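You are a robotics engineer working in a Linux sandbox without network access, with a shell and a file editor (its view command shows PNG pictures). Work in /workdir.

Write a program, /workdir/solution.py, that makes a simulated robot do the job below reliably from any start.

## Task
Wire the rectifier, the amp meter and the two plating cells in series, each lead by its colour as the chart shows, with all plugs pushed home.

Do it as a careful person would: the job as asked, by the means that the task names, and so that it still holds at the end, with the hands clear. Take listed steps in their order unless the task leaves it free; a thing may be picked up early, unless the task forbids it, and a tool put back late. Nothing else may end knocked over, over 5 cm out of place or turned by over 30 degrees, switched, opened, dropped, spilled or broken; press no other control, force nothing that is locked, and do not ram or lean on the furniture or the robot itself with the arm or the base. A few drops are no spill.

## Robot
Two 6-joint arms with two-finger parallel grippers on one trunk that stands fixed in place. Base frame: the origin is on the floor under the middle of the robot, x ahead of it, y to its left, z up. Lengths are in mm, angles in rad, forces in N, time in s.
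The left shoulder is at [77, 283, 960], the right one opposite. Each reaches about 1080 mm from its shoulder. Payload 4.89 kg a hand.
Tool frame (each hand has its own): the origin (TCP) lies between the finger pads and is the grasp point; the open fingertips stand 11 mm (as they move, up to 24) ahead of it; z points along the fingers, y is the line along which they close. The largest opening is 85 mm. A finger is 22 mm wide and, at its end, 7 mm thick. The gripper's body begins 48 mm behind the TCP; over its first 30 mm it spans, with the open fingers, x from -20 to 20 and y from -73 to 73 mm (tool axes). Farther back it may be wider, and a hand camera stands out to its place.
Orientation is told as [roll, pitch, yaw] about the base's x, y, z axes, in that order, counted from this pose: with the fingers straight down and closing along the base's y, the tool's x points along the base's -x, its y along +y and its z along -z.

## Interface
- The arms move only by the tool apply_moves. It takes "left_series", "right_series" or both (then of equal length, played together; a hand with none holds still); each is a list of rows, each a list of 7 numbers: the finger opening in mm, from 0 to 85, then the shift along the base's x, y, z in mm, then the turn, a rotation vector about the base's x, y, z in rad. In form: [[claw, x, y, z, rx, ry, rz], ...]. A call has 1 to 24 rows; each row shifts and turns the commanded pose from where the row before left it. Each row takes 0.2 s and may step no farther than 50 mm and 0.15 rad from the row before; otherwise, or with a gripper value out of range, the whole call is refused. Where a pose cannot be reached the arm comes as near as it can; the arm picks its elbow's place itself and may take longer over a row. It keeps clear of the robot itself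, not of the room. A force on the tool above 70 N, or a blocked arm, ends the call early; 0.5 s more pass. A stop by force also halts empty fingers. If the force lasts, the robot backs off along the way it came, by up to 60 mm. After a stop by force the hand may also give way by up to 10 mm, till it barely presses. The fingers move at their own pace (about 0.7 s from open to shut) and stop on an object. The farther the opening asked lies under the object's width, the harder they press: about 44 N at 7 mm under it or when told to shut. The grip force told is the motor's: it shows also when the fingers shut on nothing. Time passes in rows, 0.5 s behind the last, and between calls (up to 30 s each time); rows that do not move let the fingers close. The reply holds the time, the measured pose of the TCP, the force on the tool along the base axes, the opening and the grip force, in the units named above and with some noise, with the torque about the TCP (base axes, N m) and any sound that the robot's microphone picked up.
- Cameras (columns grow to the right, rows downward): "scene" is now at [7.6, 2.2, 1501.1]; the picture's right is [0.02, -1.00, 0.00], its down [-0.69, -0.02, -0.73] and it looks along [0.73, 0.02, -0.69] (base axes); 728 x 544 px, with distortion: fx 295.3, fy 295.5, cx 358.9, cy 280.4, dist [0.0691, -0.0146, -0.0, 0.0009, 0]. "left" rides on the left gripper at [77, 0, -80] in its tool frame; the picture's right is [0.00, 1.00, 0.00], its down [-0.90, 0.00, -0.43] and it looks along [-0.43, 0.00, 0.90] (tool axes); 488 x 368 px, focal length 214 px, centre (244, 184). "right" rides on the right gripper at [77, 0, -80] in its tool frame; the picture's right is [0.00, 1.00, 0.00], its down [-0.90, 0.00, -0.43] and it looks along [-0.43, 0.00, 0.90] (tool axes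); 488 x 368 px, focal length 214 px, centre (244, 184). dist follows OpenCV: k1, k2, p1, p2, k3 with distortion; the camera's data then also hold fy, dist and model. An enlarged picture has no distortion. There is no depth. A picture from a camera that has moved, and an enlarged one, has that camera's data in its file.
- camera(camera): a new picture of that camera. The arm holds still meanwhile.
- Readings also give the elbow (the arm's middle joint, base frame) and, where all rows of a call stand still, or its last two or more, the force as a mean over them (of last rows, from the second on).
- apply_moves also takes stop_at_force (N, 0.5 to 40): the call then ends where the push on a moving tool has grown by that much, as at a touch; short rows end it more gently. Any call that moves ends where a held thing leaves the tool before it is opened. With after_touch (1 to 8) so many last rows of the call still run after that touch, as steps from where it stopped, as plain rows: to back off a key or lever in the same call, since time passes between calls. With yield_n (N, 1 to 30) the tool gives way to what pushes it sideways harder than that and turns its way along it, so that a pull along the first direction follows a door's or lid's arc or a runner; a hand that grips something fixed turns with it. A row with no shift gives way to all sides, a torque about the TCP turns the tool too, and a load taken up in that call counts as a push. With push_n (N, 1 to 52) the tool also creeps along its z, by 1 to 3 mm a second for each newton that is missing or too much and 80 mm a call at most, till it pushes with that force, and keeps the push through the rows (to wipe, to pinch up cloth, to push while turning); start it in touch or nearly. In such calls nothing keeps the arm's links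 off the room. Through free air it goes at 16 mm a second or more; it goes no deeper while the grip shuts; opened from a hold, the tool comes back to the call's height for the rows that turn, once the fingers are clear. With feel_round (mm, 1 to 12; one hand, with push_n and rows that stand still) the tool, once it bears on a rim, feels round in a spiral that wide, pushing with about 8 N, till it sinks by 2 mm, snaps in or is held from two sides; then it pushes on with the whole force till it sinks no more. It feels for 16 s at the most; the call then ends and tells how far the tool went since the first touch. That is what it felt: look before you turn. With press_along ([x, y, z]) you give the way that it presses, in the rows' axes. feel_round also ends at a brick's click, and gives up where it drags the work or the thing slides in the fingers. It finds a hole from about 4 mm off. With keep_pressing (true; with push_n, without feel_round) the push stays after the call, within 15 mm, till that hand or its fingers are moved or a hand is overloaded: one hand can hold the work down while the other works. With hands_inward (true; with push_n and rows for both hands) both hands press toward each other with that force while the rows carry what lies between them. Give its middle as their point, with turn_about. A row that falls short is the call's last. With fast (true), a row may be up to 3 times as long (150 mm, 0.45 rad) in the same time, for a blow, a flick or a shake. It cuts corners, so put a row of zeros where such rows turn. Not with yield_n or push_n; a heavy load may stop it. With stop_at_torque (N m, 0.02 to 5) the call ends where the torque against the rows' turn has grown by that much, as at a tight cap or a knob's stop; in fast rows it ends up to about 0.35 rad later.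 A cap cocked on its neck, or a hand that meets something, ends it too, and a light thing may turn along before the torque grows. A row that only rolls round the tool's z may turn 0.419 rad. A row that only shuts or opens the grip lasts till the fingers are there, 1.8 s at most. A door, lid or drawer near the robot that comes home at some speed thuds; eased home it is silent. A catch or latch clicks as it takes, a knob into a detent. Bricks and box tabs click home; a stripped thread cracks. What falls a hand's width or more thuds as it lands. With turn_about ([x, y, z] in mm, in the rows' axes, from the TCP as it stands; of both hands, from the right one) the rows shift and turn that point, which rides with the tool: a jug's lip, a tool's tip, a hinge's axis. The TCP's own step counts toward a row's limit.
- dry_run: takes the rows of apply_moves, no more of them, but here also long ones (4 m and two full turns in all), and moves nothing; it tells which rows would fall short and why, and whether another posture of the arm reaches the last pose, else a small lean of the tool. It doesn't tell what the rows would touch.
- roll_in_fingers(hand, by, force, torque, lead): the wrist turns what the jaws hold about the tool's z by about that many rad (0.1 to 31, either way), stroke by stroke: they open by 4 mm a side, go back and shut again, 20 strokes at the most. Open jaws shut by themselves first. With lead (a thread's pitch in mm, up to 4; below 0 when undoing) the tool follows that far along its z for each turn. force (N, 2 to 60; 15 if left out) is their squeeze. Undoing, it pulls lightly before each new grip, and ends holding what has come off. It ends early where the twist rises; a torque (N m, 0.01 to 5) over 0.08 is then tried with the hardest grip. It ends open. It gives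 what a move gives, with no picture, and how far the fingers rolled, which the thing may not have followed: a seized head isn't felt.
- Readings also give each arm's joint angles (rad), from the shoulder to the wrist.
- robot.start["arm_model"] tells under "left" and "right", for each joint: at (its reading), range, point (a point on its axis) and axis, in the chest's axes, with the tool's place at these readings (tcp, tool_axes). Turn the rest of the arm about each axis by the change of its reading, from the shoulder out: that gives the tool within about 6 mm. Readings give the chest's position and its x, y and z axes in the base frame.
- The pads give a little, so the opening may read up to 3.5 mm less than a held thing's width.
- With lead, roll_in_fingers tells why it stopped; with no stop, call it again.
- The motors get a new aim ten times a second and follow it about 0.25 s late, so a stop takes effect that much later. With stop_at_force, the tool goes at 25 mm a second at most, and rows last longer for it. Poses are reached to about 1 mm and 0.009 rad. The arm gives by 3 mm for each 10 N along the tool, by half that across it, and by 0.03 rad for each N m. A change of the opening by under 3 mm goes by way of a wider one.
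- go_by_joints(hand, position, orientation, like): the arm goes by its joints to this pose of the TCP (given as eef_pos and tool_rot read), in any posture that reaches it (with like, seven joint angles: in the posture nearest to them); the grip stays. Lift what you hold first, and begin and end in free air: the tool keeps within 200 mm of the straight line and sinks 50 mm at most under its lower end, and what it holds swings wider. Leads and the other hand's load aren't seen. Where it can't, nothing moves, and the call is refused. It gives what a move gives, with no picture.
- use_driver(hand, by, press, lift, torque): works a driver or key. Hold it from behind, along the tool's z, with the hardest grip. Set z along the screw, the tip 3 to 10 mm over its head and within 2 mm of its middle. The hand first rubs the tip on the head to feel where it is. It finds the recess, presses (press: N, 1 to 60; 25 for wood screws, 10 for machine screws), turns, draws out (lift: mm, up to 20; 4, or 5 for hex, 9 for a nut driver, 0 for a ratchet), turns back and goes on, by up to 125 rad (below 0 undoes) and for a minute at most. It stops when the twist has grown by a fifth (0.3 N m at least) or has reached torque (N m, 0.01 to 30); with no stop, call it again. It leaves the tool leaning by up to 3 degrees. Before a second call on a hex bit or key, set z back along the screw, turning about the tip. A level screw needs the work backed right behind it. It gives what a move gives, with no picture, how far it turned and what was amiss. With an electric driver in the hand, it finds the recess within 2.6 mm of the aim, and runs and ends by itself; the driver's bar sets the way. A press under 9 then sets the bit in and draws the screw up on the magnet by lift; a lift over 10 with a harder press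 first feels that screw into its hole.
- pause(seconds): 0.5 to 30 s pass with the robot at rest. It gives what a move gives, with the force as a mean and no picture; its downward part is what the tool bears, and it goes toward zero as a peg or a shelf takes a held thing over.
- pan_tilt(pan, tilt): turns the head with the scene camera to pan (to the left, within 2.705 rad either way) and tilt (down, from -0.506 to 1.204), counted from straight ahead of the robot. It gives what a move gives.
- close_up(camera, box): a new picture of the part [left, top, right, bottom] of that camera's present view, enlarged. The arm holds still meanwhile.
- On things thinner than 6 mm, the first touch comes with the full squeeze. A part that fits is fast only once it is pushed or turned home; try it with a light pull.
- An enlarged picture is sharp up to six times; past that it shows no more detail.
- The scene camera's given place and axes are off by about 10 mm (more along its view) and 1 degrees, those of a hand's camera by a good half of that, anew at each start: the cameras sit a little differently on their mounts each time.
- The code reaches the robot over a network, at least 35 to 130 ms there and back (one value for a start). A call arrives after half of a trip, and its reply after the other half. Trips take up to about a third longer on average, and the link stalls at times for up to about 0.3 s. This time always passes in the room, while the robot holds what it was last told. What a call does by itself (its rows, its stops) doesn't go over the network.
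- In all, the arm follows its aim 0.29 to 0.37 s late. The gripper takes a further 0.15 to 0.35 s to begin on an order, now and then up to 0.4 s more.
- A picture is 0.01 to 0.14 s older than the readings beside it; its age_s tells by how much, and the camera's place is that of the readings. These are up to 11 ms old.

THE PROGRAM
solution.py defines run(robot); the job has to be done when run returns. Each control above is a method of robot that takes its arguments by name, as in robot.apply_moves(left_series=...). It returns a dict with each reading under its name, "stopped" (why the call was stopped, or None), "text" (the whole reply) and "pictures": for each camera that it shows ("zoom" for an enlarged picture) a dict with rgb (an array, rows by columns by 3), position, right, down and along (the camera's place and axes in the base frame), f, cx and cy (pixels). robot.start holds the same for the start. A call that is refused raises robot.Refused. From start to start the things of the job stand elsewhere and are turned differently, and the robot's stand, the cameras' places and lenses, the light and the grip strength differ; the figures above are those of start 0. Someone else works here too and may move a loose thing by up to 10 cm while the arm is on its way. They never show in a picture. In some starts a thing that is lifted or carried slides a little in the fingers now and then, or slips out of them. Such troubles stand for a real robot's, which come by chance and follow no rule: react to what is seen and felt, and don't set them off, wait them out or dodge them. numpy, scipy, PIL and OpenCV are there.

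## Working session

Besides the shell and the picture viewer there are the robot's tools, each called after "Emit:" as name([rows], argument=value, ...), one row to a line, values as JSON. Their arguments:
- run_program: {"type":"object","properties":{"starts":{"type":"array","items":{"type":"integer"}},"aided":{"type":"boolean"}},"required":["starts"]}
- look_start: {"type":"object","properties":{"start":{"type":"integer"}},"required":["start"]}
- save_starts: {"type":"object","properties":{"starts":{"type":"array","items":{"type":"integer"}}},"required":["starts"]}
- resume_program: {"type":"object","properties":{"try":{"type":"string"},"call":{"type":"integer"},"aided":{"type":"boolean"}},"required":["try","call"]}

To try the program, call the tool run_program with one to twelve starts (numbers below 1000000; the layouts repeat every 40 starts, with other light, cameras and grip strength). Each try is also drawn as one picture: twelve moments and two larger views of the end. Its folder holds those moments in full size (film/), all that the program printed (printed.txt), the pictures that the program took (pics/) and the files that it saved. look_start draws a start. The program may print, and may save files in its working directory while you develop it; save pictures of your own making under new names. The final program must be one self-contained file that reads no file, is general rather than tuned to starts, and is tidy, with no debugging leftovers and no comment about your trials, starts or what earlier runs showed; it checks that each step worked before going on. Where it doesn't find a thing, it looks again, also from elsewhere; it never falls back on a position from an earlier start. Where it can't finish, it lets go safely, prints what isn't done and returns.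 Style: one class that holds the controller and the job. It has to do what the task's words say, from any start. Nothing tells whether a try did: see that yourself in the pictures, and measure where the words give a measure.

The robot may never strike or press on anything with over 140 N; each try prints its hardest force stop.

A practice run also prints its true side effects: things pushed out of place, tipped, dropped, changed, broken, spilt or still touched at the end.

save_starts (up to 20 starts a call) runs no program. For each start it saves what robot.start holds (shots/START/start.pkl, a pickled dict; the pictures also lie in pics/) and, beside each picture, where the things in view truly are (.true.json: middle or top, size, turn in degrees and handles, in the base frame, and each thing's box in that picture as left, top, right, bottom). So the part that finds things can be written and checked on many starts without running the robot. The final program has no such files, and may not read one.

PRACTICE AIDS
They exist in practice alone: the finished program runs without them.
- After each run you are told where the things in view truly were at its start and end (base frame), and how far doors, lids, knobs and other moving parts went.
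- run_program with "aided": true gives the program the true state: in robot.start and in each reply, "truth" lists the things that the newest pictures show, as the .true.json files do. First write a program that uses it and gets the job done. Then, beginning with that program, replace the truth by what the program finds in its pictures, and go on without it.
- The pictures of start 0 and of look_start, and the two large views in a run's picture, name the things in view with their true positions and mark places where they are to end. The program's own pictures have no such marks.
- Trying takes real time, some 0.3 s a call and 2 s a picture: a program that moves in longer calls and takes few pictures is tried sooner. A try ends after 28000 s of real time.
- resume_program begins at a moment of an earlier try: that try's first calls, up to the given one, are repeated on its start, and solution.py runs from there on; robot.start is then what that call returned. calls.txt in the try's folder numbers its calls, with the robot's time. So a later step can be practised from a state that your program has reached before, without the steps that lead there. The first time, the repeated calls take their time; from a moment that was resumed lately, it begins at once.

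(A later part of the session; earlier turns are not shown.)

```bash
cd /workdir && sed -n 320,760p solution.py
```

```text
# ---------------------------------------------------------------- plugs

def turned_part(*rings):
    """Corner points of a round part, from (place along the plug, radius) pairs."""
    return np.vstack([x * ahead(0) + radius * spokes(0.0, 16) for x, radius in rings])


def rounded_body(radius):
    signs = np.array([[x, y, z] for x in (-1, 0, 1) for y in (-1, 0, 1) for z in (-1, 0, 1)
                      if x or y or z], float)
    ball = radius * signs / np.linalg.norm(signs, axis=1, keepdims=True)
    corners = signs[np.all(signs != 0, 1)] * (np.array([PLUG_FRONT, PLUG_HALF, PLUG_HALF]) - radius)
    return np.vstack([corner + ball[np.all(ball * corner >= 0, 1)] for corner in corners])


PLUG_PARTS = {
    "body": rounded_body(1.45),
    "sleeve": turned_part((-PLUG_FRONT, 4.3), (-24.6, 2.8)),
    "cable": turned_part((-23.0, 2.2), (-34.0, 2.2)),
    "pin": turned_part((PLUG_FRONT, 2.0), (28.2, 2.0), (29.6, 1.4), (30.2, 0.3)),
}


def plug_axes(yaw, pitch=0.0, roll=0.0):
    return Rotation.from_euler("xyz", [roll, -pitch, yaw]).as_matrix()


def plug_angles(axes):
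    """Yaw, pitch (pin up) and roll; the square body repeats every quarter turn."""
    roll, pitch, yaw = Rotation.from_matrix(axes).as_euler("xyz")
    return yaw, -pitch, wrap(4 * roll) / 4


def resting_height(roll, pitch=0.0):
    """The height of a lying plug's middle; steeply pitched, it rests on its pin."""
    half = (PLUG_HALF - 1) * (abs(np.cos(roll)) + abs(np.sin(roll))) + 1
    return max(half * np.cos(pitch) + (PLUG_FRONT - 1) * abs(np.sin(pitch)), 1 - (PLUG_TIP - 1) * np.sin(pitch))


def alike(plug, other, within):
    """Whether two sightings put a plug in about the same pose."""
    return (np.linalg.norm(plug["centre"] - other["centre"]) < within
            and plug["axes"][:, 0] @ other["axes"][:, 0] > 0.8)


def outline(view, centre, axes, spacing):
    """Points on a plug's silhouette, their outward normals, and whether each is on the pin."""
    rims = {}
    for part, corners in PLUG_PARTS.items():
        points = centre + corners @ axes.T
        pixels = project(view, points).astype(np.float32)
        order = cv2.convexHull(pixels, returnPoints=False).ravel()
        rims[part] = points[order], pixels[order]
    size = pixel_size(view, centre)
    found = []
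    for part in ("body", "sleeve", "pin"):
        points, pixels = rims[part]
        spans = np.roll(points, -1, 0) - points
        ends = np.cumsum(np.linalg.norm(np.roll(pixels, -1, 0) - pixels, axis=1)) * size
        starts = np.append(0, ends[:-1])
        marks = np.arange(spacing / 2, ends[-1], spacing)
        edge = np.searchsorted(ends, marks)
        along = points[edge] + spans[edge] * ((marks - starts[edge]) / (ends - starts)[edge])[:, None]
        normals = np.cross(spans[edge], along - view["eye"])
        normals /= np.linalg.norm(normals, axis=1, keepdims=True)
        normals *= np.sign(np.sum(normals * (along - points.mean(0)), 1))[:, None]
        outside = project(view, along + 0.7 * normals)
        free = np.all([beyond(rims[other][1], outside) for other in rims if other != part], 0)
        found.append((along[free], normals[free], np.full(free.sum(), part == "pin")))
    return tuple(np.concatenate(column) for column in zip(*found))


def beyond(hull, pixels):
    """Which of the pixels lie outside a convex outline (as cv2.convexHull orders it)."""
    spans = np.roll(hull, -1, 0) - hull
    to = pixels[..., None, :] - hull
    return (spans[:, 0] * to[..., 1] - spans[:, 1] * to[..., 0]).min(-1) < 0


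def plug_score(view, colour, points, normals, on_pin, gap, full=0.75):
    """From 0 to 1: how well an outline (or each of a stack of them) lies on a plug
    whose colour stands out by `full`."""
    body = contrast(view, colour, points[..., ~on_pin, :], normals[~on_pin], gap, 0.4 * full).mean(-1)
    if not on_pin.any():
        return 0.9 * body
    return 0.8 * body + 0.2 * contrast(view, "brass", points[..., on_pin, :], normals[on_pin], gap).mean(-1)


def fit_plug(view, colour, centre, axes, expect, reaches, keep=None):
    """Refine a plug's pose on its outline.

    `expect(centre, axes)` gives six directions of change (shift and turn, as columns),
    how far along each the likely pose lies, and how firmly.  `keep` picks outline points.
    Gives the pose and, from 0 to 1, how well each point of the outline fits.
    """
    for reach in reaches:
        size = pixel_size(view, centre)
        noise = 0.25 * size + 0.1
        points, normals, on_pin = outline(view, centre, axes, max(size, 0.4))
        used = np.ones(len(points), bool) if keep is None else keep(points, normals, on_pin)
        rows = []
        for name, part in ((colour, used & ~on_pin), ("brass", used & on_pin)):
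            if part.any():
                at, out = points[part], normals[part]
                offsets, weights = edge_offsets(view, name, at, out, max(reach, 2 * size))
                rows.append((np.hstack([out, np.cross(at - centre, out)]), offsets + EDGE_BIAS * size, weights))
        if not rows:
            return centre, axes, np.zeros(1)
        jacobian, offsets, weights = (np.concatenate(part) for part in zip(*rows))
        ways, prior, spread = expect(centre, axes)
        step = ways @ robust_step(jacobian @ ways, offsets, weights / 5, noise, prior, spread)
        centre, axes = centre + step[:3], turned(step[3:]) @ axes
    return centre, axes, weights * (np.abs(offsets - jacobian @ step) < 2 * noise + 0.1)


def both_ways(axes):
    return np.kron(np.eye(2), axes)


def lying_on(bench, likely_pitch):
    """What to expect of a plug on the bench."""
    def expect(centre, axes):
        yaw, pitch, roll = plug_angles(axes)
        prior = [0, 0, bench + resting_height(roll, pitch) - centre[2], 0, pitch - likely_pitch, 0]
        spread = [10, 10, 0.3, 0.15, 0.015 + abs(likely_pitch) / 3, 0.5]
        return both_ways(plug_axes(yaw)), np.array(prior), np.array(spread)
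    return expect


def find_plugs(view, colour, low, high, bench, covers, count):
    """Plugs of one colour lying in an area, the clearest first; `covers` are outlines to skip."""
    grid = level_grid(low, high, bench + PLUG_HALF, 1.5)
    if np.isnan(sample(view, colour, grid)).all():
        return []
    painted = without_others(view, colour, grid)
    flat = np.fmax(sample(painted, colour, grid), 0)
    core = cv2.erode(flat, cv2.getStructuringElement(cv2.MORPH_ELLIPSE, (5, 5)))
    ground = cv2.morphologyEx(flat, cv2.MORPH_OPEN, np.ones((19, 19)))
    lump = cv2.GaussianBlur(np.maximum(core - ground, 0), (0, 0), 2.5)
    spots = [grid[index].astype(float) for index in peaks(lump, 17, 0.12, 60)]
    spots = [spot for spot in spots if all(beyond(cover, project(view, spot)) for cover in covers)]
    plugs = []
    for spot in spots[:count]:
        plug = settle_plug(painted, colour, spot, bench)
        if 0.4 < plug["score"] < 0.85:
            plug = max(plug, settle_plug(view, colour, spot, bench), key=lambda fit: fit["score"])
        if plug["score"] > 0.4:
            plugs.append(plug)
    plugs.sort(key=lambda plug: -plug["score"])
    return [plug for k, plug in enumerate(plugs)
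            if all(np.linalg.norm(plug["centre"] - other["centre"]) > 11 for other in plugs[:k])]


def standing_out(view, colour, spot):
    """The layer's value round a spot, and by how much a plug at the spot rises over that."""
    around = sample(view, colour, spot + level_grid((-20, -20), (20.1, 20.1), 0, 2.0))
    if np.isnan(around[10, 10]):
        return 0.0, 0.75
    ground = np.nanmedian(around)
    return ground, max(np.nanmax(around[7:14, 7:14]) - ground, 0.75)


def settle_plug(view, colour, spot, bench):
    """The plug pose that best explains a lump of its colour: level, or else with its rear end
    held up by its lead."""
    _, full = standing_out(view, colour, spot)
    shifts = level_grid((-16, -6), (16.1, 6.1), 0, 2.0).reshape(-1, 3)

    def guess(yaw, pitch):
        ray = spot - view["eye"]
        middle = view["eye"] + ray * (bench + resting_height(0, pitch) - view["eye"][2]) / ray[2]
        points, normals, on_pin = outline(view, middle, plug_axes(yaw, pitch), 2.2)
        moved = shifts @ plug_axes(yaw).T
        scores = plug_score(view, colour, points + moved[:, None], normals, on_pin, 2.2, full)
        return scores.max(), yaw, middle + moved[scores.argmax()]

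    def refine(start, pitch, roll):
        centre, axes, _ = fit_plug(view, colour, start[2], plug_axes(start[1], pitch, roll),
                                   lying_on(bench, pitch), (3.5, 2.5, 2.0, 1.5))
        return {"colour": colour, "centre": centre, "axes": axes,
                "score": plug_likeness(view, colour, centre, axes) - 0.07 * (pitch < 0)}

    guesses = sorted((guess(yaw, 0.0) for yaw in np.arange(-np.pi, np.pi, np.pi / 15)), key=lambda other: -other[0])
    best = guesses[0]
    rival = next(other for other in guesses if abs(wrap(other[1] - best[1])) > 1.2)
    plugs = [refine(best, 0.0, 0.0), refine(best, 0.0, np.pi / 4), refine(rival, 0.0, 0.0)]
    level = max(plugs, key=lambda plug: plug["score"])
    if 0.4 < level["score"] < 0.82:
        yaws = plug_angles(level["axes"])[0] + np.arange(-2, 3) * 0.17
        for pitch in (-0.3, -0.55):
            start = max((guess(yaw, pitch) for yaw in yaws), key=lambda other: other[0])
            plugs += [refine(start, pitch, roll) for roll in (-0.4, 0.4)]
    return max(plugs, key=lambda plug: plug["score"])


def plug_likeness(view, colour, centre, axes):
    """From 0 to 1: how well a plug at this pose explains the picture, with its edges, its
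    sleeve and its filled body."""
    ground, full = standing_out(view, colour, centre)
    gap = max(1.4 * pixel_size(view, centre), 1.2)
    edges = plug_score(view, colour, *outline(view, centre, axes, 1.0), gap, full)
    behind, before = (sample(view, colour, centre + np.linspace(*span, 5)[:, None] * axes[:, 0]).mean()
                      for span in ((-18, -28), (24, 36)))
    top = sample(view, colour, centre + level_grid((-12, -4.5), (12.1, 4.6), PLUG_HALF / 2, 1.5) @ axes.T)
    filled = np.clip(np.nan_to_num(top - ground) / (0.6 * full), 0, 1).mean()
    return float((0.8 * edges + 0.2 * np.tanh(np.nan_to_num(behind - before) / (0.4 * full))) * (1 + filled) / 2)


def fit_held(view, colour, tool, opening):
    """The pose of the plug between the fingers of a hand at `tool`, and how well it fits."""
    place, hand = tool
    fingers = [cv2.convexHull(project(view, place + np.array(
        [[x, side * y, z] for x in (-11, 11) for y in (opening / 2, 20) for z in (-14, 24)])
        @ hand.T).astype(np.float32))[:, 0] for side in (LEFT, RIGHT)]

    def clear_of_fingers(points, normals, _):
        outside = project(view, points + 0.6 * normals)
        return beyond(fingers[0], outside) & beyond(fingers[1], outside)

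    level = hand @ tool_axes(0, GRASP_TILT).T
    usual = place + hand @ GRASP_REACH

    def between_pads(centre, axes):
        ways = np.column_stack([axes[:, 0], hand[:, 1], np.cross(axes[:, 0], hand[:, 1])])
        prior = np.append((usual - centre) @ ways, np.cross(axes[:, 0], level[:, 0]) @ ways)
        return both_ways(ways), prior, np.array([4, 1.0, 3, 0.1, 0.15, 0.03])

    def likelihood(fit):
        centre, axes, fits = fit
        strangeness = np.linalg.norm(centre - usual) / 8 + np.linalg.norm(axes[:, 0] - level[:, 0]) / 0.35
        return fits.sum() * fits.mean() * (1 - 0.08 * strangeness)

    shifts = np.array([[x, 0, z] for x in np.arange(-10, 10.1, 1) for z in np.arange(-7, 7.1, 1)])
    near = np.linalg.norm(shifts, axis=1) < 2.5
    shifts = shifts @ level.T
    roll = np.pi / 4 - np.arccos(np.clip(opening / PLUG_DIAGONAL, 0, 1))
    guesses = []
    for pitch in np.arange(-6, 7) * 0.07:
        for turn in (roll, -roll) if opening > 2 * PLUG_HALF + 0.6 else (0.0,):
            axes = level @ plug_axes(0, pitch, turn)
            points, normals, on_pin = outline(view, usual, axes, 0.8)
            used = clear_of_fingers(points, normals, on_pin)
            scores = plug_score(view, colour, points[used] + shifts[:, None], normals[used], on_pin[used], 0.8)
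            guesses.append((usual + shifts[scores.argmax()], axes))
            if abs(pitch) < 0.15:
                guesses.append((usual + shifts[near][scores[near].argmax()], axes))
    return max((fit_plug(view, colour, centre, axes, between_pads, (2.0, 1.2, 0.7, 0.5), clear_of_fingers)
                for centre, axes in guesses), key=likelihood)


def seated_gap(view, colour, socket, yaw):
    """How far the plug of this colour stands out of a socket; infinite if there is none.

    It is told from the plug's rear half, which shows against the plain bench.
    """
    along = ahead(yaw)
    home = socket - PLUG_SEAT * along
    view = without_others(view, colour, level_grid(home - (35, 25, 0), home + (-5, 25, 0), home[2], 2.0))
    gaps = np.arange(-3.0, PLUG_TIP - PLUG_FRONT, 0.5)
    guesses = []
    for roll in np.arange(-1, 3) * np.pi / 8:
        for swing in (-0.06, 0, 0.06):
            axes = plug_axes(yaw + swing, 0, roll)
            centre = socket - PLUG_SEAT * axes[:, 0]
            points, normals, _ = outline(view, centre, axes, 0.6)
            rear = (points - centre) @ along < 0
            points, normals = points[rear], normals[rear]
            fits = contrast(view, colour, points - gaps[:, None, None] * along, normals, 0.8)
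            scores = np.average(fits, 1, 1 + 4 * (normals @ along) ** 2)
            guesses.append((scores.max(), centre - gaps[scores.argmax()] * along, axes))
    score, centre, axes = max(guesses, key=lambda guess: guess[0])
    if score < 0.45:
        return np.inf

    def in_socket(centre, axes):
        ways = plug_axes(yaw)
        prior = np.append((home - centre) @ ways, np.cross(axes[:, 0], along) @ ways)
        return both_ways(ways), prior, np.array([20, 1.0, 0.05, 0.5, 0.005, 0.05])

    centre, _, _ = fit_plug(view, colour, centre, axes, in_socket, (1.2, 0.8),
                            lambda points, normals, on_pin: (points - centre) @ along < 0)
    return float((home - centre) @ along)


def fit_head_mount(view, seen, faces):
    """The head camera's error on its mount, from sockets whose places are known."""
    places = np.array([socket_place(faces[name], side) for name in seen for side in (LEFT, RIGHT)])
    pixels = np.concatenate([face["pixels"] for face in seen.values()])
    spread = np.array([8, 8, 8, 0.015, 0.015, 0.015])
    return least_squares(
        lambda x: np.append(project(make_view(view["picture"], x), places) - pixels, 0.7 * x / spread),
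        np.zeros(6), loss="cauchy", f_scale=2.0, x_scale=spread).x


# ---------------------------------------------------------------- room for the hand

def box_block(name, face, bench):
    """A box as a block: its middle, axes and half sizes."""
    width, height = BOXES[name][:2]
    middle = np.array([*face["middle"][:2], bench + height / 2]) + BOX_DEPTH / 2 * ahead(face["yaw"])
    return middle, plug_axes(face["yaw"]), np.array([BOX_DEPTH, width, height]) / 2


def plug_blocks(plug):
    """A plug as two blocks: its body, and its pin and sleeve."""
    axes = plug_axes(plug_angles(plug["axes"])[0])
    return [(plug["centre"], axes, np.array(half)) for half in ((PLUG_FRONT, 6.5, 7.0), (PLUG_TIP, 3.0, 4.0))]


def finger_blocks(place, axes, opening):
    return [(place + axes @ (0, side * (opening / 2 + 16), -12), axes, np.array([13, 17, 37]))
            for side in (LEFT, RIGHT)]


def block_outline(view, block):
    middle, axes, half = block
    corners = np.array([[x, y, z] for x in (-1, 1) for y in (-1, 1) for z in (-1, 1)]) * half
    return cv2.convexHull(project(view, middle + corners @ axes.T).astype(np.float32))[:, 0]


def hand_points(opening):
    """Points on the fingers, the gripper's body and its camera, in the tool's axes."""
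    inner = opening / 2
    slabs = [((-11, 11), (inner, inner + 7), 24), ((-11, 11), (inner, inner + 7), 8),
             ((-11, 11), (inner, inner + 10), -8), ((-15, 15), (inner, inner + 28), -25),
             ((-20, 20), (0, 68), -48), ((-20, 20), (0, 68), -78), ((-42, 42), (0, 45), -85),
             ((-45, 45), (0, 45), -125), ((-45, 45), (0, 45), -170),
             ((55, 100), (0, 28), -60), ((55, 100), (0, 28), -105)]
    return np.array([[x, side * y, z] for xs, ys, z in slabs for x in np.linspace(*xs, 4)
                     for y in np.linspace(*ys, 3) for side in (LEFT, RIGHT)])


def clearance(points, blocks):
    """The least distance to the blocks as these points come straight down to their places."""
    least = np.inf
    for middle, axes, half in blocks:
        local = (points - middle) @ axes
        local[:, :2] = np.abs(local[:, :2])
        outside = local - half
        distances = np.linalg.norm(np.maximum(outside, 0), axis=1) + np.minimum(outside.max(1), 0)
        least = min(least, distances.min())
    return least


def hanging_course(face, side, other):
    """Points under a lead that hangs from this socket, as far as it bends round toward `other`."""
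    socket, back = socket_place(face, side), -ahead(face["yaw"])
    span = (other - socket) @ beside(face["yaw"])
    inward, radius = np.sign(span) * beside(face["yaw"]), min(abs(span) / 2, 110)
    return np.array([socket + far * back for far in np.arange(25, 95, 7)]
                    + [socket + 95 * back + radius * (np.sin(angle) * back + (1 - np.cos(angle)) * inward)
                       for angle in np.linspace(0, np.pi / 2, 14)])


def distance_to(points, place):
    """The level distance to the nearest of the points."""
    return min((np.linalg.norm((point - place)[:2]) for point in points), default=np.inf)


def nearness(points, place):
    """From 0 to 1: how much something at these points would be in the way of fingers at `place`."""
    return np.clip((48 - distance_to(points, place)) / 26, 0, 1)


def plan_grasp(plug, boxes, others, tried):
    """The best way to take a lying plug with the hand clear of the boxes and other plugs;
    `tried` counts the ways that have failed.

    Only a `fit` grasp can insert the plug; another serves to lay it elsewhere.  With a `slide`
    the fingers come down behind the plug and move up along it, nudging a neighbour aside.
    """
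    yaw, pitch, roll = plug_angles(plug["axes"])
    bottom = plug["centre"][2] - resting_height(roll, pitch)
    ways = [(True, skew, GRASP_TILT + np.clip(pitch, -0.4, 0.3), back, slide, 12 * abs(skew) + back / 2 + slide / 7)
            for skew in (0, -0.3, 0.3) for back, slide in ((0, 0), (6, 0), (0, 28), (0, 40))]
    ways += [(False, turn + skew, tilt, back, 0, 20 + 6 * abs(skew) + 8 * abs(tilt - GRASP_TILT) + back / 9)
             for turn in (0, np.pi) for tilt in (0, GRASP_TILT, 0.7)
             for skew, back in ((0, 0), (0, 27), (-0.6, 27), (0.6, 27))]
    grasps = []
    for way, (fit, turn, tilt, back, slide, cost) in enumerate(ways):
        heading, slide = wrap(yaw + turn), slide * ahead(yaw)
        axes = tool_axes(heading, tilt)
        for opening in (GRASP_OPENING, 20.0) if abs(np.sin(turn)) < 0.1 else (GRASP_OPENING,):
            points = np.vstack([hand_points(opening), hand_points(0)]) @ axes.T
            place = plug["centre"] - back * plug["axes"][:, 0] - axes @ GRASP_REACH
            place[2] = max(bottom + 1.4 - points[:, 2].min(), place[2] - 3)
            room = clearance(np.vstack([place + points, place - slide + points]), boxes) - 8
            landing, touching = (max(1 - clearance(at + points, others), 0) for at in (place - slide, place))
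            grasps.append({"place": place, "axes": axes, "opening": opening, "slide": slide, "fit": fit,
                           "way": way, "width": 10 if back < PLUG_FRONT else CABLE_GAP, "room": room,
                           "cost": cost + (GRASP_OPENING - opening) / 8 + 12 * tried[way] + 6 * max(-room, 0)
                           + 5 * landing + touching + 30 * max(abs(heading) - WIDEST_YAW, 0)})
    return min(grasps, key=lambda grasp: grasp["cost"])


def overhang(hanging, place, plug, aside=0.0):
    """By how much the fingers at `place` and the plug's pin are too near the hanging leads."""
    pin = min(distance_to(hanging, plug["centre"] + aside + far * plug["axes"][:, 0]) for far in (15, PLUG_TIP))
    return max(32 - distance_to(hanging, place + aside), 20 - pin)


def way_out(grasp, plug, hanging, blocks, toward):
    """The level step from a grasp to where the fingers and the plug are clear of the hanging leads."""
    fingers = grasp["place"] + 14 * UP + hand_points(0) @ grasp["axes"].T
    toward = toward / np.linalg.norm(toward)
    return min((far * ahead(angle) for far in (0, 10, 20, 30, 40) for angle in np.arange(12) * np.pi / 6),
               key=lambda aside: max(overhang(hanging, grasp["place"], plug, aside), 0)
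               + 0.25 * np.linalg.norm(aside) - 0.1 * aside @ toward
               + 4 * max(6 - clearance(np.vstack([fingers + aside / 2, fingers + aside]), blocks), 0))


# ---------------------------------------------------------------- the job

class Wiring:
    """The controller and the job.  A step that fails raises RuntimeError; the job then lets
    go, looks afresh and tries again."""

    def __init__(self, robot):
        self.robot = robot
        self.state = dict(robot.start)
        self.opening = {hand: float(self.gap(hand)) for hand in PARK}
        self.mounts = {camera: np.zeros(6) for camera in ("scene", *PARK)}
        self.bench = dict.fromkeys(self.mounts, BENCH_HEIGHT)   # as each camera measures it
        self.head_picture = robot.start["pictures"]["scene"]
        self.start_poses = {hand: self.pose(hand) for hand in PARK}
        self.faces = {}         # box -> where its face is
        self.hands = {}         # box -> the hand that serves it
        self.colours = {socket: colour for colour, sockets in CHART.items() for socket in sockets}
        self.gaps = {}          # socket with a plug in it -> how far that stands off the face
        self.pressed = set()    # the sockets whose plugs were felt to go home
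        self.lying = []         # the plugs seen on the bench
        self.refuted = []       # where a plug was seen, but a hand got none
        self.misses = 0         # searches that found no plug
        self.failures = Counter()                               # by socket
        self.tried = {socket: Counter() for socket in self.colours}     # the grasps that failed
        self.among_leads = set()    # the hands that have been down, and may have caught a lead
        self.lay_at = None      # the tool's pose for setting down the held plug

    # ------------------------------------------------------------ moving

    def call(self, control, **arguments):
```

```bash
cd /workdir && sed -n 760,1170p solution.py
```

```text
    def call(self, control, **arguments):
        reply = getattr(self.robot, control)(**arguments)
        self.state.update(reply)
        return reply

    def pose(self, hand):
        axes = Rotation.from_euler("xyz", self.state[hand + "_tool_rot"]).as_matrix() @ TOOL_DOWN
        return np.array(self.state[hand + "_eef_pos"], float), axes

    def load(self, hand):
        """The force and the torque (N mm) on the tool."""
        return np.array([self.state[hand + "_contact_force"], self.state[hand + "_moment"]]) * [[1], [1000]]

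    def row(self, hand, shift=(0, 0, 0), turn=(0, 0, 0)):
        return [min(self.opening[hand], 85.0), *map(float, shift), *map(float, turn)]

    def play(self, hand, rows, **options):
        """Run rows; False if they were stopped."""
        return not any(self.call("apply_moves", **{hand + "_series": rows[first:first + 24]},
                                 **options)["stopped"] for first in range(0, len(rows), 24))

    def move(self, hand, place, axes=None, guard=None):
        """Go straight to a pose and settle; False if stopped or short.  `guard` is the force
        to stop at.  The hand turns by way of facing ahead, never round the back."""
        last = tool_angles(self.pose(hand)[1] if axes is None else axes)
        for _ in range(2):
            here, now = self.pose(hand)
            first = tool_angles(now)
            count = int(max(np.linalg.norm(place - here) / 40, np.abs(last - first).sum() / 0.14)) + 1
            steps = [tool_axes(*angles) for angles in np.linspace(first, last, count + 1)]
            rows = [self.row(hand, (place - here) / count, Rotation.from_matrix(after @ before.T).as_rotvec())
                    for before, after in zip(steps, steps[1:])]
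            if not self.play(hand, rows + [self.row(hand)], **({"stop_at_force": guard} if guard else {})):
                return False
            short = np.linalg.norm(self.pose(hand)[0] - place)
            if short < 2.5 or (guard and np.linalg.norm(self.load(hand)[0]) > guard):
                break
        return short < 4

    def grip(self, hand, opening):
        self.opening[hand] = float(opening)
        self.play(hand, [self.row(hand)])

    def gap(self, hand):
        return self.state[hand + "_finger_gap"]

    def holding(self, hand, width=CABLE_GAP):
        return self.opening[hand] in GRIP_STEPS and self.gap(hand) > self.opening[hand] + width

    def over_bench(self, hand, place, height):
        return np.append(place[:2], self.bench[hand] + height)

    def withdraw(self, hand):
        """Take the empty hand up out of the leads.  Opened wide, it sheds one that it has caught."""
        here = self.pose(hand)[0]
        for back, left in ((0, 0), (0, 0), (25, 0), (40, -40), (40, 40), (90, -70), (90, 70)):
            spot = here + (-back, left, 0)
            self.move(hand, self.over_bench(hand, spot, 140), guard=CARRY_GUARD - 1)
            place, axes = self.pose(hand)
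            if self.state["stopped"] and clearance(place + hand_points(85) @ axes.T, sum(self.blocks(hand), [])) < 10:
                continue
            self.grip(hand, 85)
            self.move(hand, self.over_bench(hand, spot - 50 * ahead(0), TAUT_HEIGHT), guard=SNAG_GUARD)
            if not self.state["stopped"]:
                self.among_leads.discard(hand)
                return
        raise RuntimeError("something holds the %s hand down" % hand)

    def rise(self, hand):
        """Take the hand up till it is clear of the boxes and the leads."""
        here = self.pose(hand)[0]
        if hand in self.among_leads:
            self.withdraw(hand)
        elif here[2] < self.bench[hand] + CLEAR_HEIGHT - 10:
            self.move(hand, self.over_bench(hand, here, CLEAR_HEIGHT))

    def travel(self, hand, place, axes):
        """Bring the empty hand to a pose, or as near as it reaches, from above."""
        self.rise(hand)
        over = np.append(place[:2], max(place[2], self.bench[hand] + CLEAR_HEIGHT))
        self.move(hand, over, axes)
        if over[2] > place[2] and not self.state["stopped"]:
            self.move(hand, place, axes, guard=15)
        if self.state["stopped"]:
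            raise RuntimeError("the %s hand met something on its way" % hand)

    def carry(self, hand, place, axes=None):
        arrived = self.move(hand, place, axes, CARRY_GUARD)
        if not self.holding(hand):
            raise RuntimeError("the plug slipped out of the fingers")
        if not arrived:
            raise RuntimeError("the plug or its lead was held back")

    def park(self, hand):
        if np.linalg.norm(self.pose(hand)[0] - PARK[hand]) > 10:
            self.rise(hand)
            self.move(hand, np.array(PARK[hand], float), tool_axes(0, 0))

    # ------------------------------------------------------------ looking

    def look(self, camera, points=None):
        """A new view; given points, it is enlarged to the part that holds them."""
        if points is None:
            picture = self.call("camera", camera=camera)["pictures"][camera]
        else:
            whole = self.head_picture if camera == "scene" else self.hand_picture(camera)
            pixels = project(make_view(whole, self.mounts[camera]), np.array(points))
            box = np.clip([pixels.min(0), pixels.max(0) + 1], 0, whole["rgb"].shape[1::-1])
            picture = self.call("close_up", camera=camera, box=box.astype(int).ravel().tolist())["pictures"]["zoom"]
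        return make_view(picture, self.mounts[camera])

    def hand_picture(self, hand):
        """The hand's first picture, with its camera's data moved to where the hand is now."""
        picture = self.robot.start["pictures"][hand]
        (start, start_axes), (place, axes) = self.start_poses[hand], self.pose(hand)
        turn = axes @ start_axes.T
        return dict(picture, position=place + turn @ (picture["position"] - start),
                    **{name: turn @ picture[name] for name in ("right", "down", "along")})

    def overview(self, low, high):
        """This part of the bench from the head."""
        return self.look("scene", [[x, y, BENCH_HEIGHT + z] for x in (low[0], high[0])
                                   for y in (low[1], high[1]) for z in (0, 80)])

    def turn_head(self, pan, tilt):
        self.call("pan_tilt", pan=pan, tilt=tilt)
        self.call("pause", seconds=0.5)
        self.head_picture = self.look("scene")["picture"]

    def see_faces(self, camera, view, low, high, slack=2.5):
        faces = find_faces(view, low, high, self.bench[camera] + SOCKET_HEIGHT, slack)
        return name_faces(faces, self.faces)

    def work_area(self, front, back, sides):
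        middles = np.array([face["middle"][:2] for face in self.faces.values()])
        return middles.min(0) - (front, sides), middles.max(0) + (back, sides)

    def seated_plug(self, socket):
        face = self.faces[socket[0]]
        return {"centre": socket_place(face, socket[1]) - (PLUG_SEAT + self.gaps[socket]) * ahead(face["yaw"]),
                "axes": plug_axes(face["yaw"])}

    def blocks(self, camera):
        """What stands on the bench: the boxes and the plugs in their sockets."""
        return ([box_block(name, face, self.bench[camera]) for name, face in self.faces.items()],
                [block for socket in self.gaps for block in plug_blocks(self.seated_plug(socket))])

    def course(self, socket):
        return hanging_course(self.faces[socket[0]], socket[1], self.place_of(self.other_end(socket)))

    def hanging(self, but):
        """Points under the leads that hang from their sockets, but for one colour."""
        return [point for socket in self.gaps if self.colours[socket] != but for point in self.course(socket)]

    def see_plugs(self, camera, view, colour, low, high):
        boxes, seated = self.blocks(camera)
        boxes = [(middle, axes, half + (9, 12, 0)) for middle, axes, half in boxes]
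        fingers = finger_blocks(*self.pose(camera), self.opening[camera]) if camera in PARK else []
        covers = [block_outline(view, block) for block in boxes + seated + fingers]
        return find_plugs(view, colour, low, high, self.bench[camera], covers, 8)

    def unplugged(self, colour):
        return [socket for socket in CHART[colour] if socket not in self.gaps]

    def find_boxes(self):
        """Find the four boxes from the head, and share them out between the hands."""
        for pan, tilt in ((0.0, 0.72), (0.25, 0.62), (-0.25, 0.62), (0.0, 0.55)):
            self.turn_head(pan, tilt)
            middle = 850 * ahead(pan)[:2]
            for reach in ((230, 520), (330, 750)):
                low, high = middle - reach, middle + reach
                self.faces.update(self.see_faces("scene", self.overview(low, high), low, high, 5))
                if len(self.faces) == len(BOXES):
                    row = sorted(self.faces, key=lambda name: -self.faces[name]["middle"][1])
                    self.hands = dict(zip(row, ("left", "left", "right", "right")))
                    return
        raise RuntimeError("not found: " + ", ".join(name for name in BOXES if name not in self.faces))

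    def calibrate_hand(self, hand):
        """Measure how the hand's camera sits, and the bench's height, on its boxes' sockets."""
        names = [name for name in self.hands if self.hands[name] == hand]
        for _ in range(3):
            sightings = []
            for back, height, yaw, tilt in ((130, 200, 0, 0.55), (115, 180, 0.6, 0.65), (55, 190, 0, 0.2),
                                            (115, 180, -0.6, 0.65), (130, 170, 0, 0.9)):
                middle = np.mean([self.faces[name]["middle"] for name in names], 0)
                self.travel(hand, middle - back * ahead(yaw) + (height - SOCKET_HEIGHT) * UP,
                            tool_axes(yaw, tilt))
                view = self.look(hand)
                seen = self.see_faces(hand, view, middle[:2] - (170, 300), middle[:2] + (170, 300), 8)
                seen = {name: seen[name] for name in names if name in seen}
                sightings += [(view["picture"], name, face["pixels"]) for name, face in seen.items()]
                self.faces.update(seen)
            if len(sightings) < 6:
                continue
            _, faces, misfit = fit_mount(sightings, self.faces)
            good = [sighting for sighting, off in zip(sightings, misfit) if off < 1.0]
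            if len(good) >= max(6, 0.85 * len(sightings)) and len({id(seen[0]) for seen in good}) >= 4:
                self.mounts[hand], faces, _ = fit_mount(good, faces)
                self.faces.update(faces)
                self.bench[hand] = next(iter(faces.values()))["middle"][2] - SOCKET_HEIGHT
                return
        raise RuntimeError("the %s hand's camera could not be calibrated" % hand)

    def calibrate_head(self):
        """Measure how the head's camera sits, on the sockets that the hands have measured."""
        self.bench["scene"] = (self.bench["left"] + self.bench["right"]) / 2
        view = self.overview(*self.work_area(330, 60, 220))
        seen = self.see_faces("scene", view, *self.work_area(130, 130, 170), 5)
        if len(seen) >= 2:
            self.mounts["scene"] = fit_head_mount(view, seen, self.faces)

    def survey(self):
        """From the head: where the boxes stand now, and which plugs still lie on the bench."""
        for hand in PARK:
            self.park(hand)
        self.lying = []
        for front, sides, least in ((330, 220, 0.73), (400, 330, 0.78)):
            low, high = self.work_area(front, 60, sides)
            view = self.overview(low, high)
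            for name, face in self.see_faces("scene", view, *self.work_area(130, 130, 170), 4).items():
                if face["quality"] > 0.8 and np.linalg.norm(face["middle"] - self.faces[name]["middle"]) > 8:
                    self.faces[name] = face
            for colour in filter(self.unplugged, CHART):
                self.note_plugs(self.see_plugs("scene", view, colour, low, high), least)
            if len(self.lying) + len(self.gaps) == len(self.colours):
                return

    def note_plugs(self, plugs, least):
        """Add these to the lying plugs, as far as they are clear, new, and their lead still lacks one."""
        for plug in plugs:
            known = [lying["centre"] for lying in self.lying if lying["colour"] == plug["colour"]]
            doubts = sum(distance_to([spot], plug["centre"]) < 20 for spot in self.refuted)
            if (plug["score"] > least + 0.08 * doubts and distance_to(known, plug["centre"]) > 15
                    and len(known) < len(self.unplugged(plug["colour"]))):
                self.lying.append(plug)

    def search(self):
        """Look for a missing plug with the hands: in its socket, then all over the bench before the boxes."""
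        for name in {name for name, _ in self.open_sockets()}:
            self.inspect(self.take_turn(name), name)
        names = sorted(self.faces, key=lambda name: all((name, side) in self.gaps for side in (LEFT, RIGHT)))
        for back, yaw, least in ((110, 0, 0.65), (100, 0.7, 0.55), (100, -0.7, 0.55), (240, 0, 0.55)):
            for name in names:
                if self.lying or len(self.gaps) == len(self.colours):
                    return
                hand = self.take_turn(name)
                place = self.over_bench(hand, self.faces[name]["middle"] - back * ahead(0), CLEAR_HEIGHT)
                self.travel(hand, place, tool_axes(yaw, 0))
                view = self.look(hand)
                for colour in filter(self.unplugged, CHART):
                    self.note_plugs(self.see_plugs(hand, view, colour, place - 170, place + 170), least)

    def see_box(self, hand, name):
        """Measure a box's face from in front of it; if something hides it, from higher up and from either side."""
        for back, left, height in ((58, 0, 130), (58, 0, 130), (70, 0, 150), (110, 0, 185),
                                   (70, 45, 140), (70, -45, 140)):
            face = self.faces[name]
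            place = (face["middle"] - back * ahead(face["yaw"]) + left * beside(face["yaw"])
                     + (height - SOCKET_HEIGHT) * UP)
            if self.holding(hand):
                self.carry(hand, np.append(self.pose(hand)[0][:2], place[2]))
                self.carry(hand, place, tool_axes(face["yaw"], GRASP_TILT))
            else:
                self.travel(hand, place + 45 * UP, tool_axes(face["yaw"], GRASP_TILT))
            seen = self.see_faces(hand, self.look(hand), face["middle"][:2] - 170, face["middle"][:2] + 170)
            if name in seen:
                self.faces[name] = seen[name]
                if np.linalg.norm(seen[name]["middle"] - face["middle"]) < 25:
                    return seen[name]
        raise RuntimeError("the %s's sockets were not seen" % name)

    def inspect(self, hand, name):
        """See which of a box's sockets hold their plugs, and how far these stand out.
        A plug that should be there but is not seen home is looked at from either side too."""
        face = self.see_box(hand, name)
        middle, yaw = face["middle"], face["yaw"]
        sockets = [(name, side) for side in (LEFT, RIGHT)]
        expected = [socket for socket in sockets if socket in self.gaps or socket in self.pressed]
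        gaps = dict.fromkeys(sockets, np.inf)
        for back, left in ((20, 0), (20, 60), (20, -60), (70, 0)):
            place = middle - back * ahead(yaw) + left * beside(yaw)
            self.travel(hand, self.over_bench(hand, place, CLEAR_HEIGHT), tool_axes(yaw, 0.1))
            view = self.look(hand, [middle + x * ahead(yaw) + y * beside(yaw) for x in (-65, 20) for y in (-55, 55)])
            seen = fit_face(view, socket_place(face, LEFT), socket_place(face, RIGHT))
            seen = seen if seen["quality"] > 0.6 else face
            for socket in sockets:
                gap = seated_gap(view, self.colours[socket], socket_place(seen, socket[1]), seen["yaw"])
                gaps[socket] = min(gaps[socket], gap)
            if all(gaps[socket] <= SEATED_GAP for socket in expected):
                break
        for socket, gap in gaps.items():
            self.gaps.pop(socket, None)
            if gap < np.inf:
                self.gaps[socket] = gap
            if gap > SEATED_GAP:
                self.pressed.discard(socket)

    def see_held(self, hand, name, colour):
        """The held plug's middle and axes in the tool's frame, seen against the bench and the box's middle."""
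        face = self.faces[name]
        along, across = ahead(face["yaw"]), beside(face["yaw"])
        self.carry(hand, face["middle"] - 90 * along + 41 * UP)
        place, axes = self.pose(hand)
        view = self.look(hand, [place + axes @ GRASP_REACH + x * along + y * across + x / 3 * UP
                                for x in (-30, 40) for y in (-20, 20)])
        centre, plug, fits = fit_held(view, colour, (place, axes), self.gap(hand))
        if fits.mean() < 0.6:
            raise RuntimeError("the plug was not seen in the fingers")
        return (centre - place) @ axes, axes.T @ plug

    # ------------------------------------------------------------ handling a plug

    def grasp_for(self, camera, plug, tried):
        boxes, seated = self.blocks(camera)
        others = [block for other in self.lying if np.linalg.norm(other["centre"] - plug["centre"]) > 10
                  for block in plug_blocks(other)]
        return plan_grasp(plug, boxes + seated, others, tried)

    def find_again(self, hand, view, plug, reach):
        """The plug as a hand's view shows it, near where it was last seen; None if it is not there."""
        seen = self.see_plugs(hand, view, plug["colour"], plug["centre"] - reach, plug["centre"] + reach)
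        in_place = settle_plug(view, plug["colour"], plug["centre"], self.bench[hand])
        if in_place["score"] > 0.8:     # the search passes over a plug that lies close by a box
            seen.append(in_place)
        return max((other for other in seen if other["score"] > 0.53), default=None,
                   key=lambda other: other["score"] - np.linalg.norm(other["centre"] - plug["centre"]) / 150)

    def hover(self, hand, socket, plug):
        """Bring the open hand over a plug and measure it, and its neighbours, from there."""
        self.rise(hand)
        self.opening[hand] = GRASP_OPENING
        for _ in range(4):
            grasp = self.grasp_for(hand, plug, self.tried[socket])
            if grasp["room"] < -6:
                self.refuted.append(plug["centre"])
                self.draw_out(hand, socket)
                raise RuntimeError("there was no room for the hand at the plug")
            self.travel(hand, grasp["place"] + 70 * UP, grasp["axes"])
            view = self.look(hand)
            last, plug = plug, self.find_again(hand, view, plug, 70)
            if plug is None:
                self.refuted.append(last["centre"])
                raise RuntimeError("the plug is not where it was seen")
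            if alike(plug, last, 12):
                break
        for other in self.lying:
            if np.linalg.norm(other["centre"] - plug["centre"]) < 55:
                seen = settle_plug(view, other["colour"], other["centre"], self.bench[hand])
                other.update(seen if seen["score"] > 0.7 else {})
        return plug

    def reach_in(self, hand, socket, plug, grasp):
        """Bring the open fingers down to just over a grasp.  Near a hanging lead they come shut and
        from the side, so that it does not get between them.  Gives the way back out."""
        hanging, aside = self.hanging(self.colours[socket]), np.zeros(3)
        self.among_leads.add(hand)
        if overhang(hanging, grasp["place"], plug) < -8:
            self.opening[hand] = grasp["opening"]
            heights = [25 * UP]
        else:
            aside = way_out(grasp, plug, hanging, sum(self.blocks(hand), []), self.place_of(socket) - grasp["place"])
            self.grip(hand, 0)
            heights = [aside + 65 * UP, aside + 14 * UP, 14 * UP]
        if not all(self.move(hand, grasp["place"] + height, grasp["axes"], CARRY_GUARD) for height in heights):
            raise RuntimeError("the fingers met something over the plug")
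        if self.opening[hand] == 0:
            self.grip(hand, grasp["opening"])
        return aside

    def land(self, hand, grasp):
        """Lower the open fingers round the plug."""
        landing = grasp["place"] - grasp["slide"]
        self.opening[hand] = grasp["opening"]
        self.move(hand, landing + 14 * UP, grasp["axes"], 8)
        self.move(hand, landing, guard=6)
        if self.state["stopped"] or self.load(hand)[0, 2] > 2.5:
            if self.pose(hand)[0][2] > landing[2] + 6:
                raise RuntimeError("a finger came down on something beside the plug")
            self.play(hand, [self.row(hand, (0.8 + 0.4 * max(self.load(hand)[0, 2], 0)) * UP), self.row(hand)])
        if grasp["slide"].any() and not self.move(hand, self.pose(hand)[0] + grasp["slide"], guard=4):
            raise RuntimeError("the fingers did not get round the plug")

    def close_lightly(self, hand):
        """Close the fingers step by step till they hold something.  False if they feel a lead beside the
        plug: squeezed hard together with it, the plug would shoot out and give the hand a blow."""
        for step in GRIP_STEPS:
            if step < self.opening[hand] - 3:
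                self.grip(hand, step)
                force = self.state[hand + "_gripper_force"]
                if force > 1.2 and CROWDED_GAP[0] < self.gap(hand) < CROWDED_GAP[1]:
                    return False
                if force > 4:
                    break
        return True

    def pinch(self, hand):
        """Take light hold of the plug between the fingers; True if that had to be higher up, over another lead."""
        opening = self.opening[hand]
        if self.close_lightly(hand):
            return False
        for higher in (4.5, 2.0):
            self.grip(hand, opening)
            self.play(hand, [self.row(hand, higher * UP), self.row(hand)])
            if self.close_lightly(hand):
                return True
        raise RuntimeError("another lead lies between the fingers")

    def squeeze(self, hand, width):
        self.grip(hand, 0)
        if not self.holding(hand, width):
```

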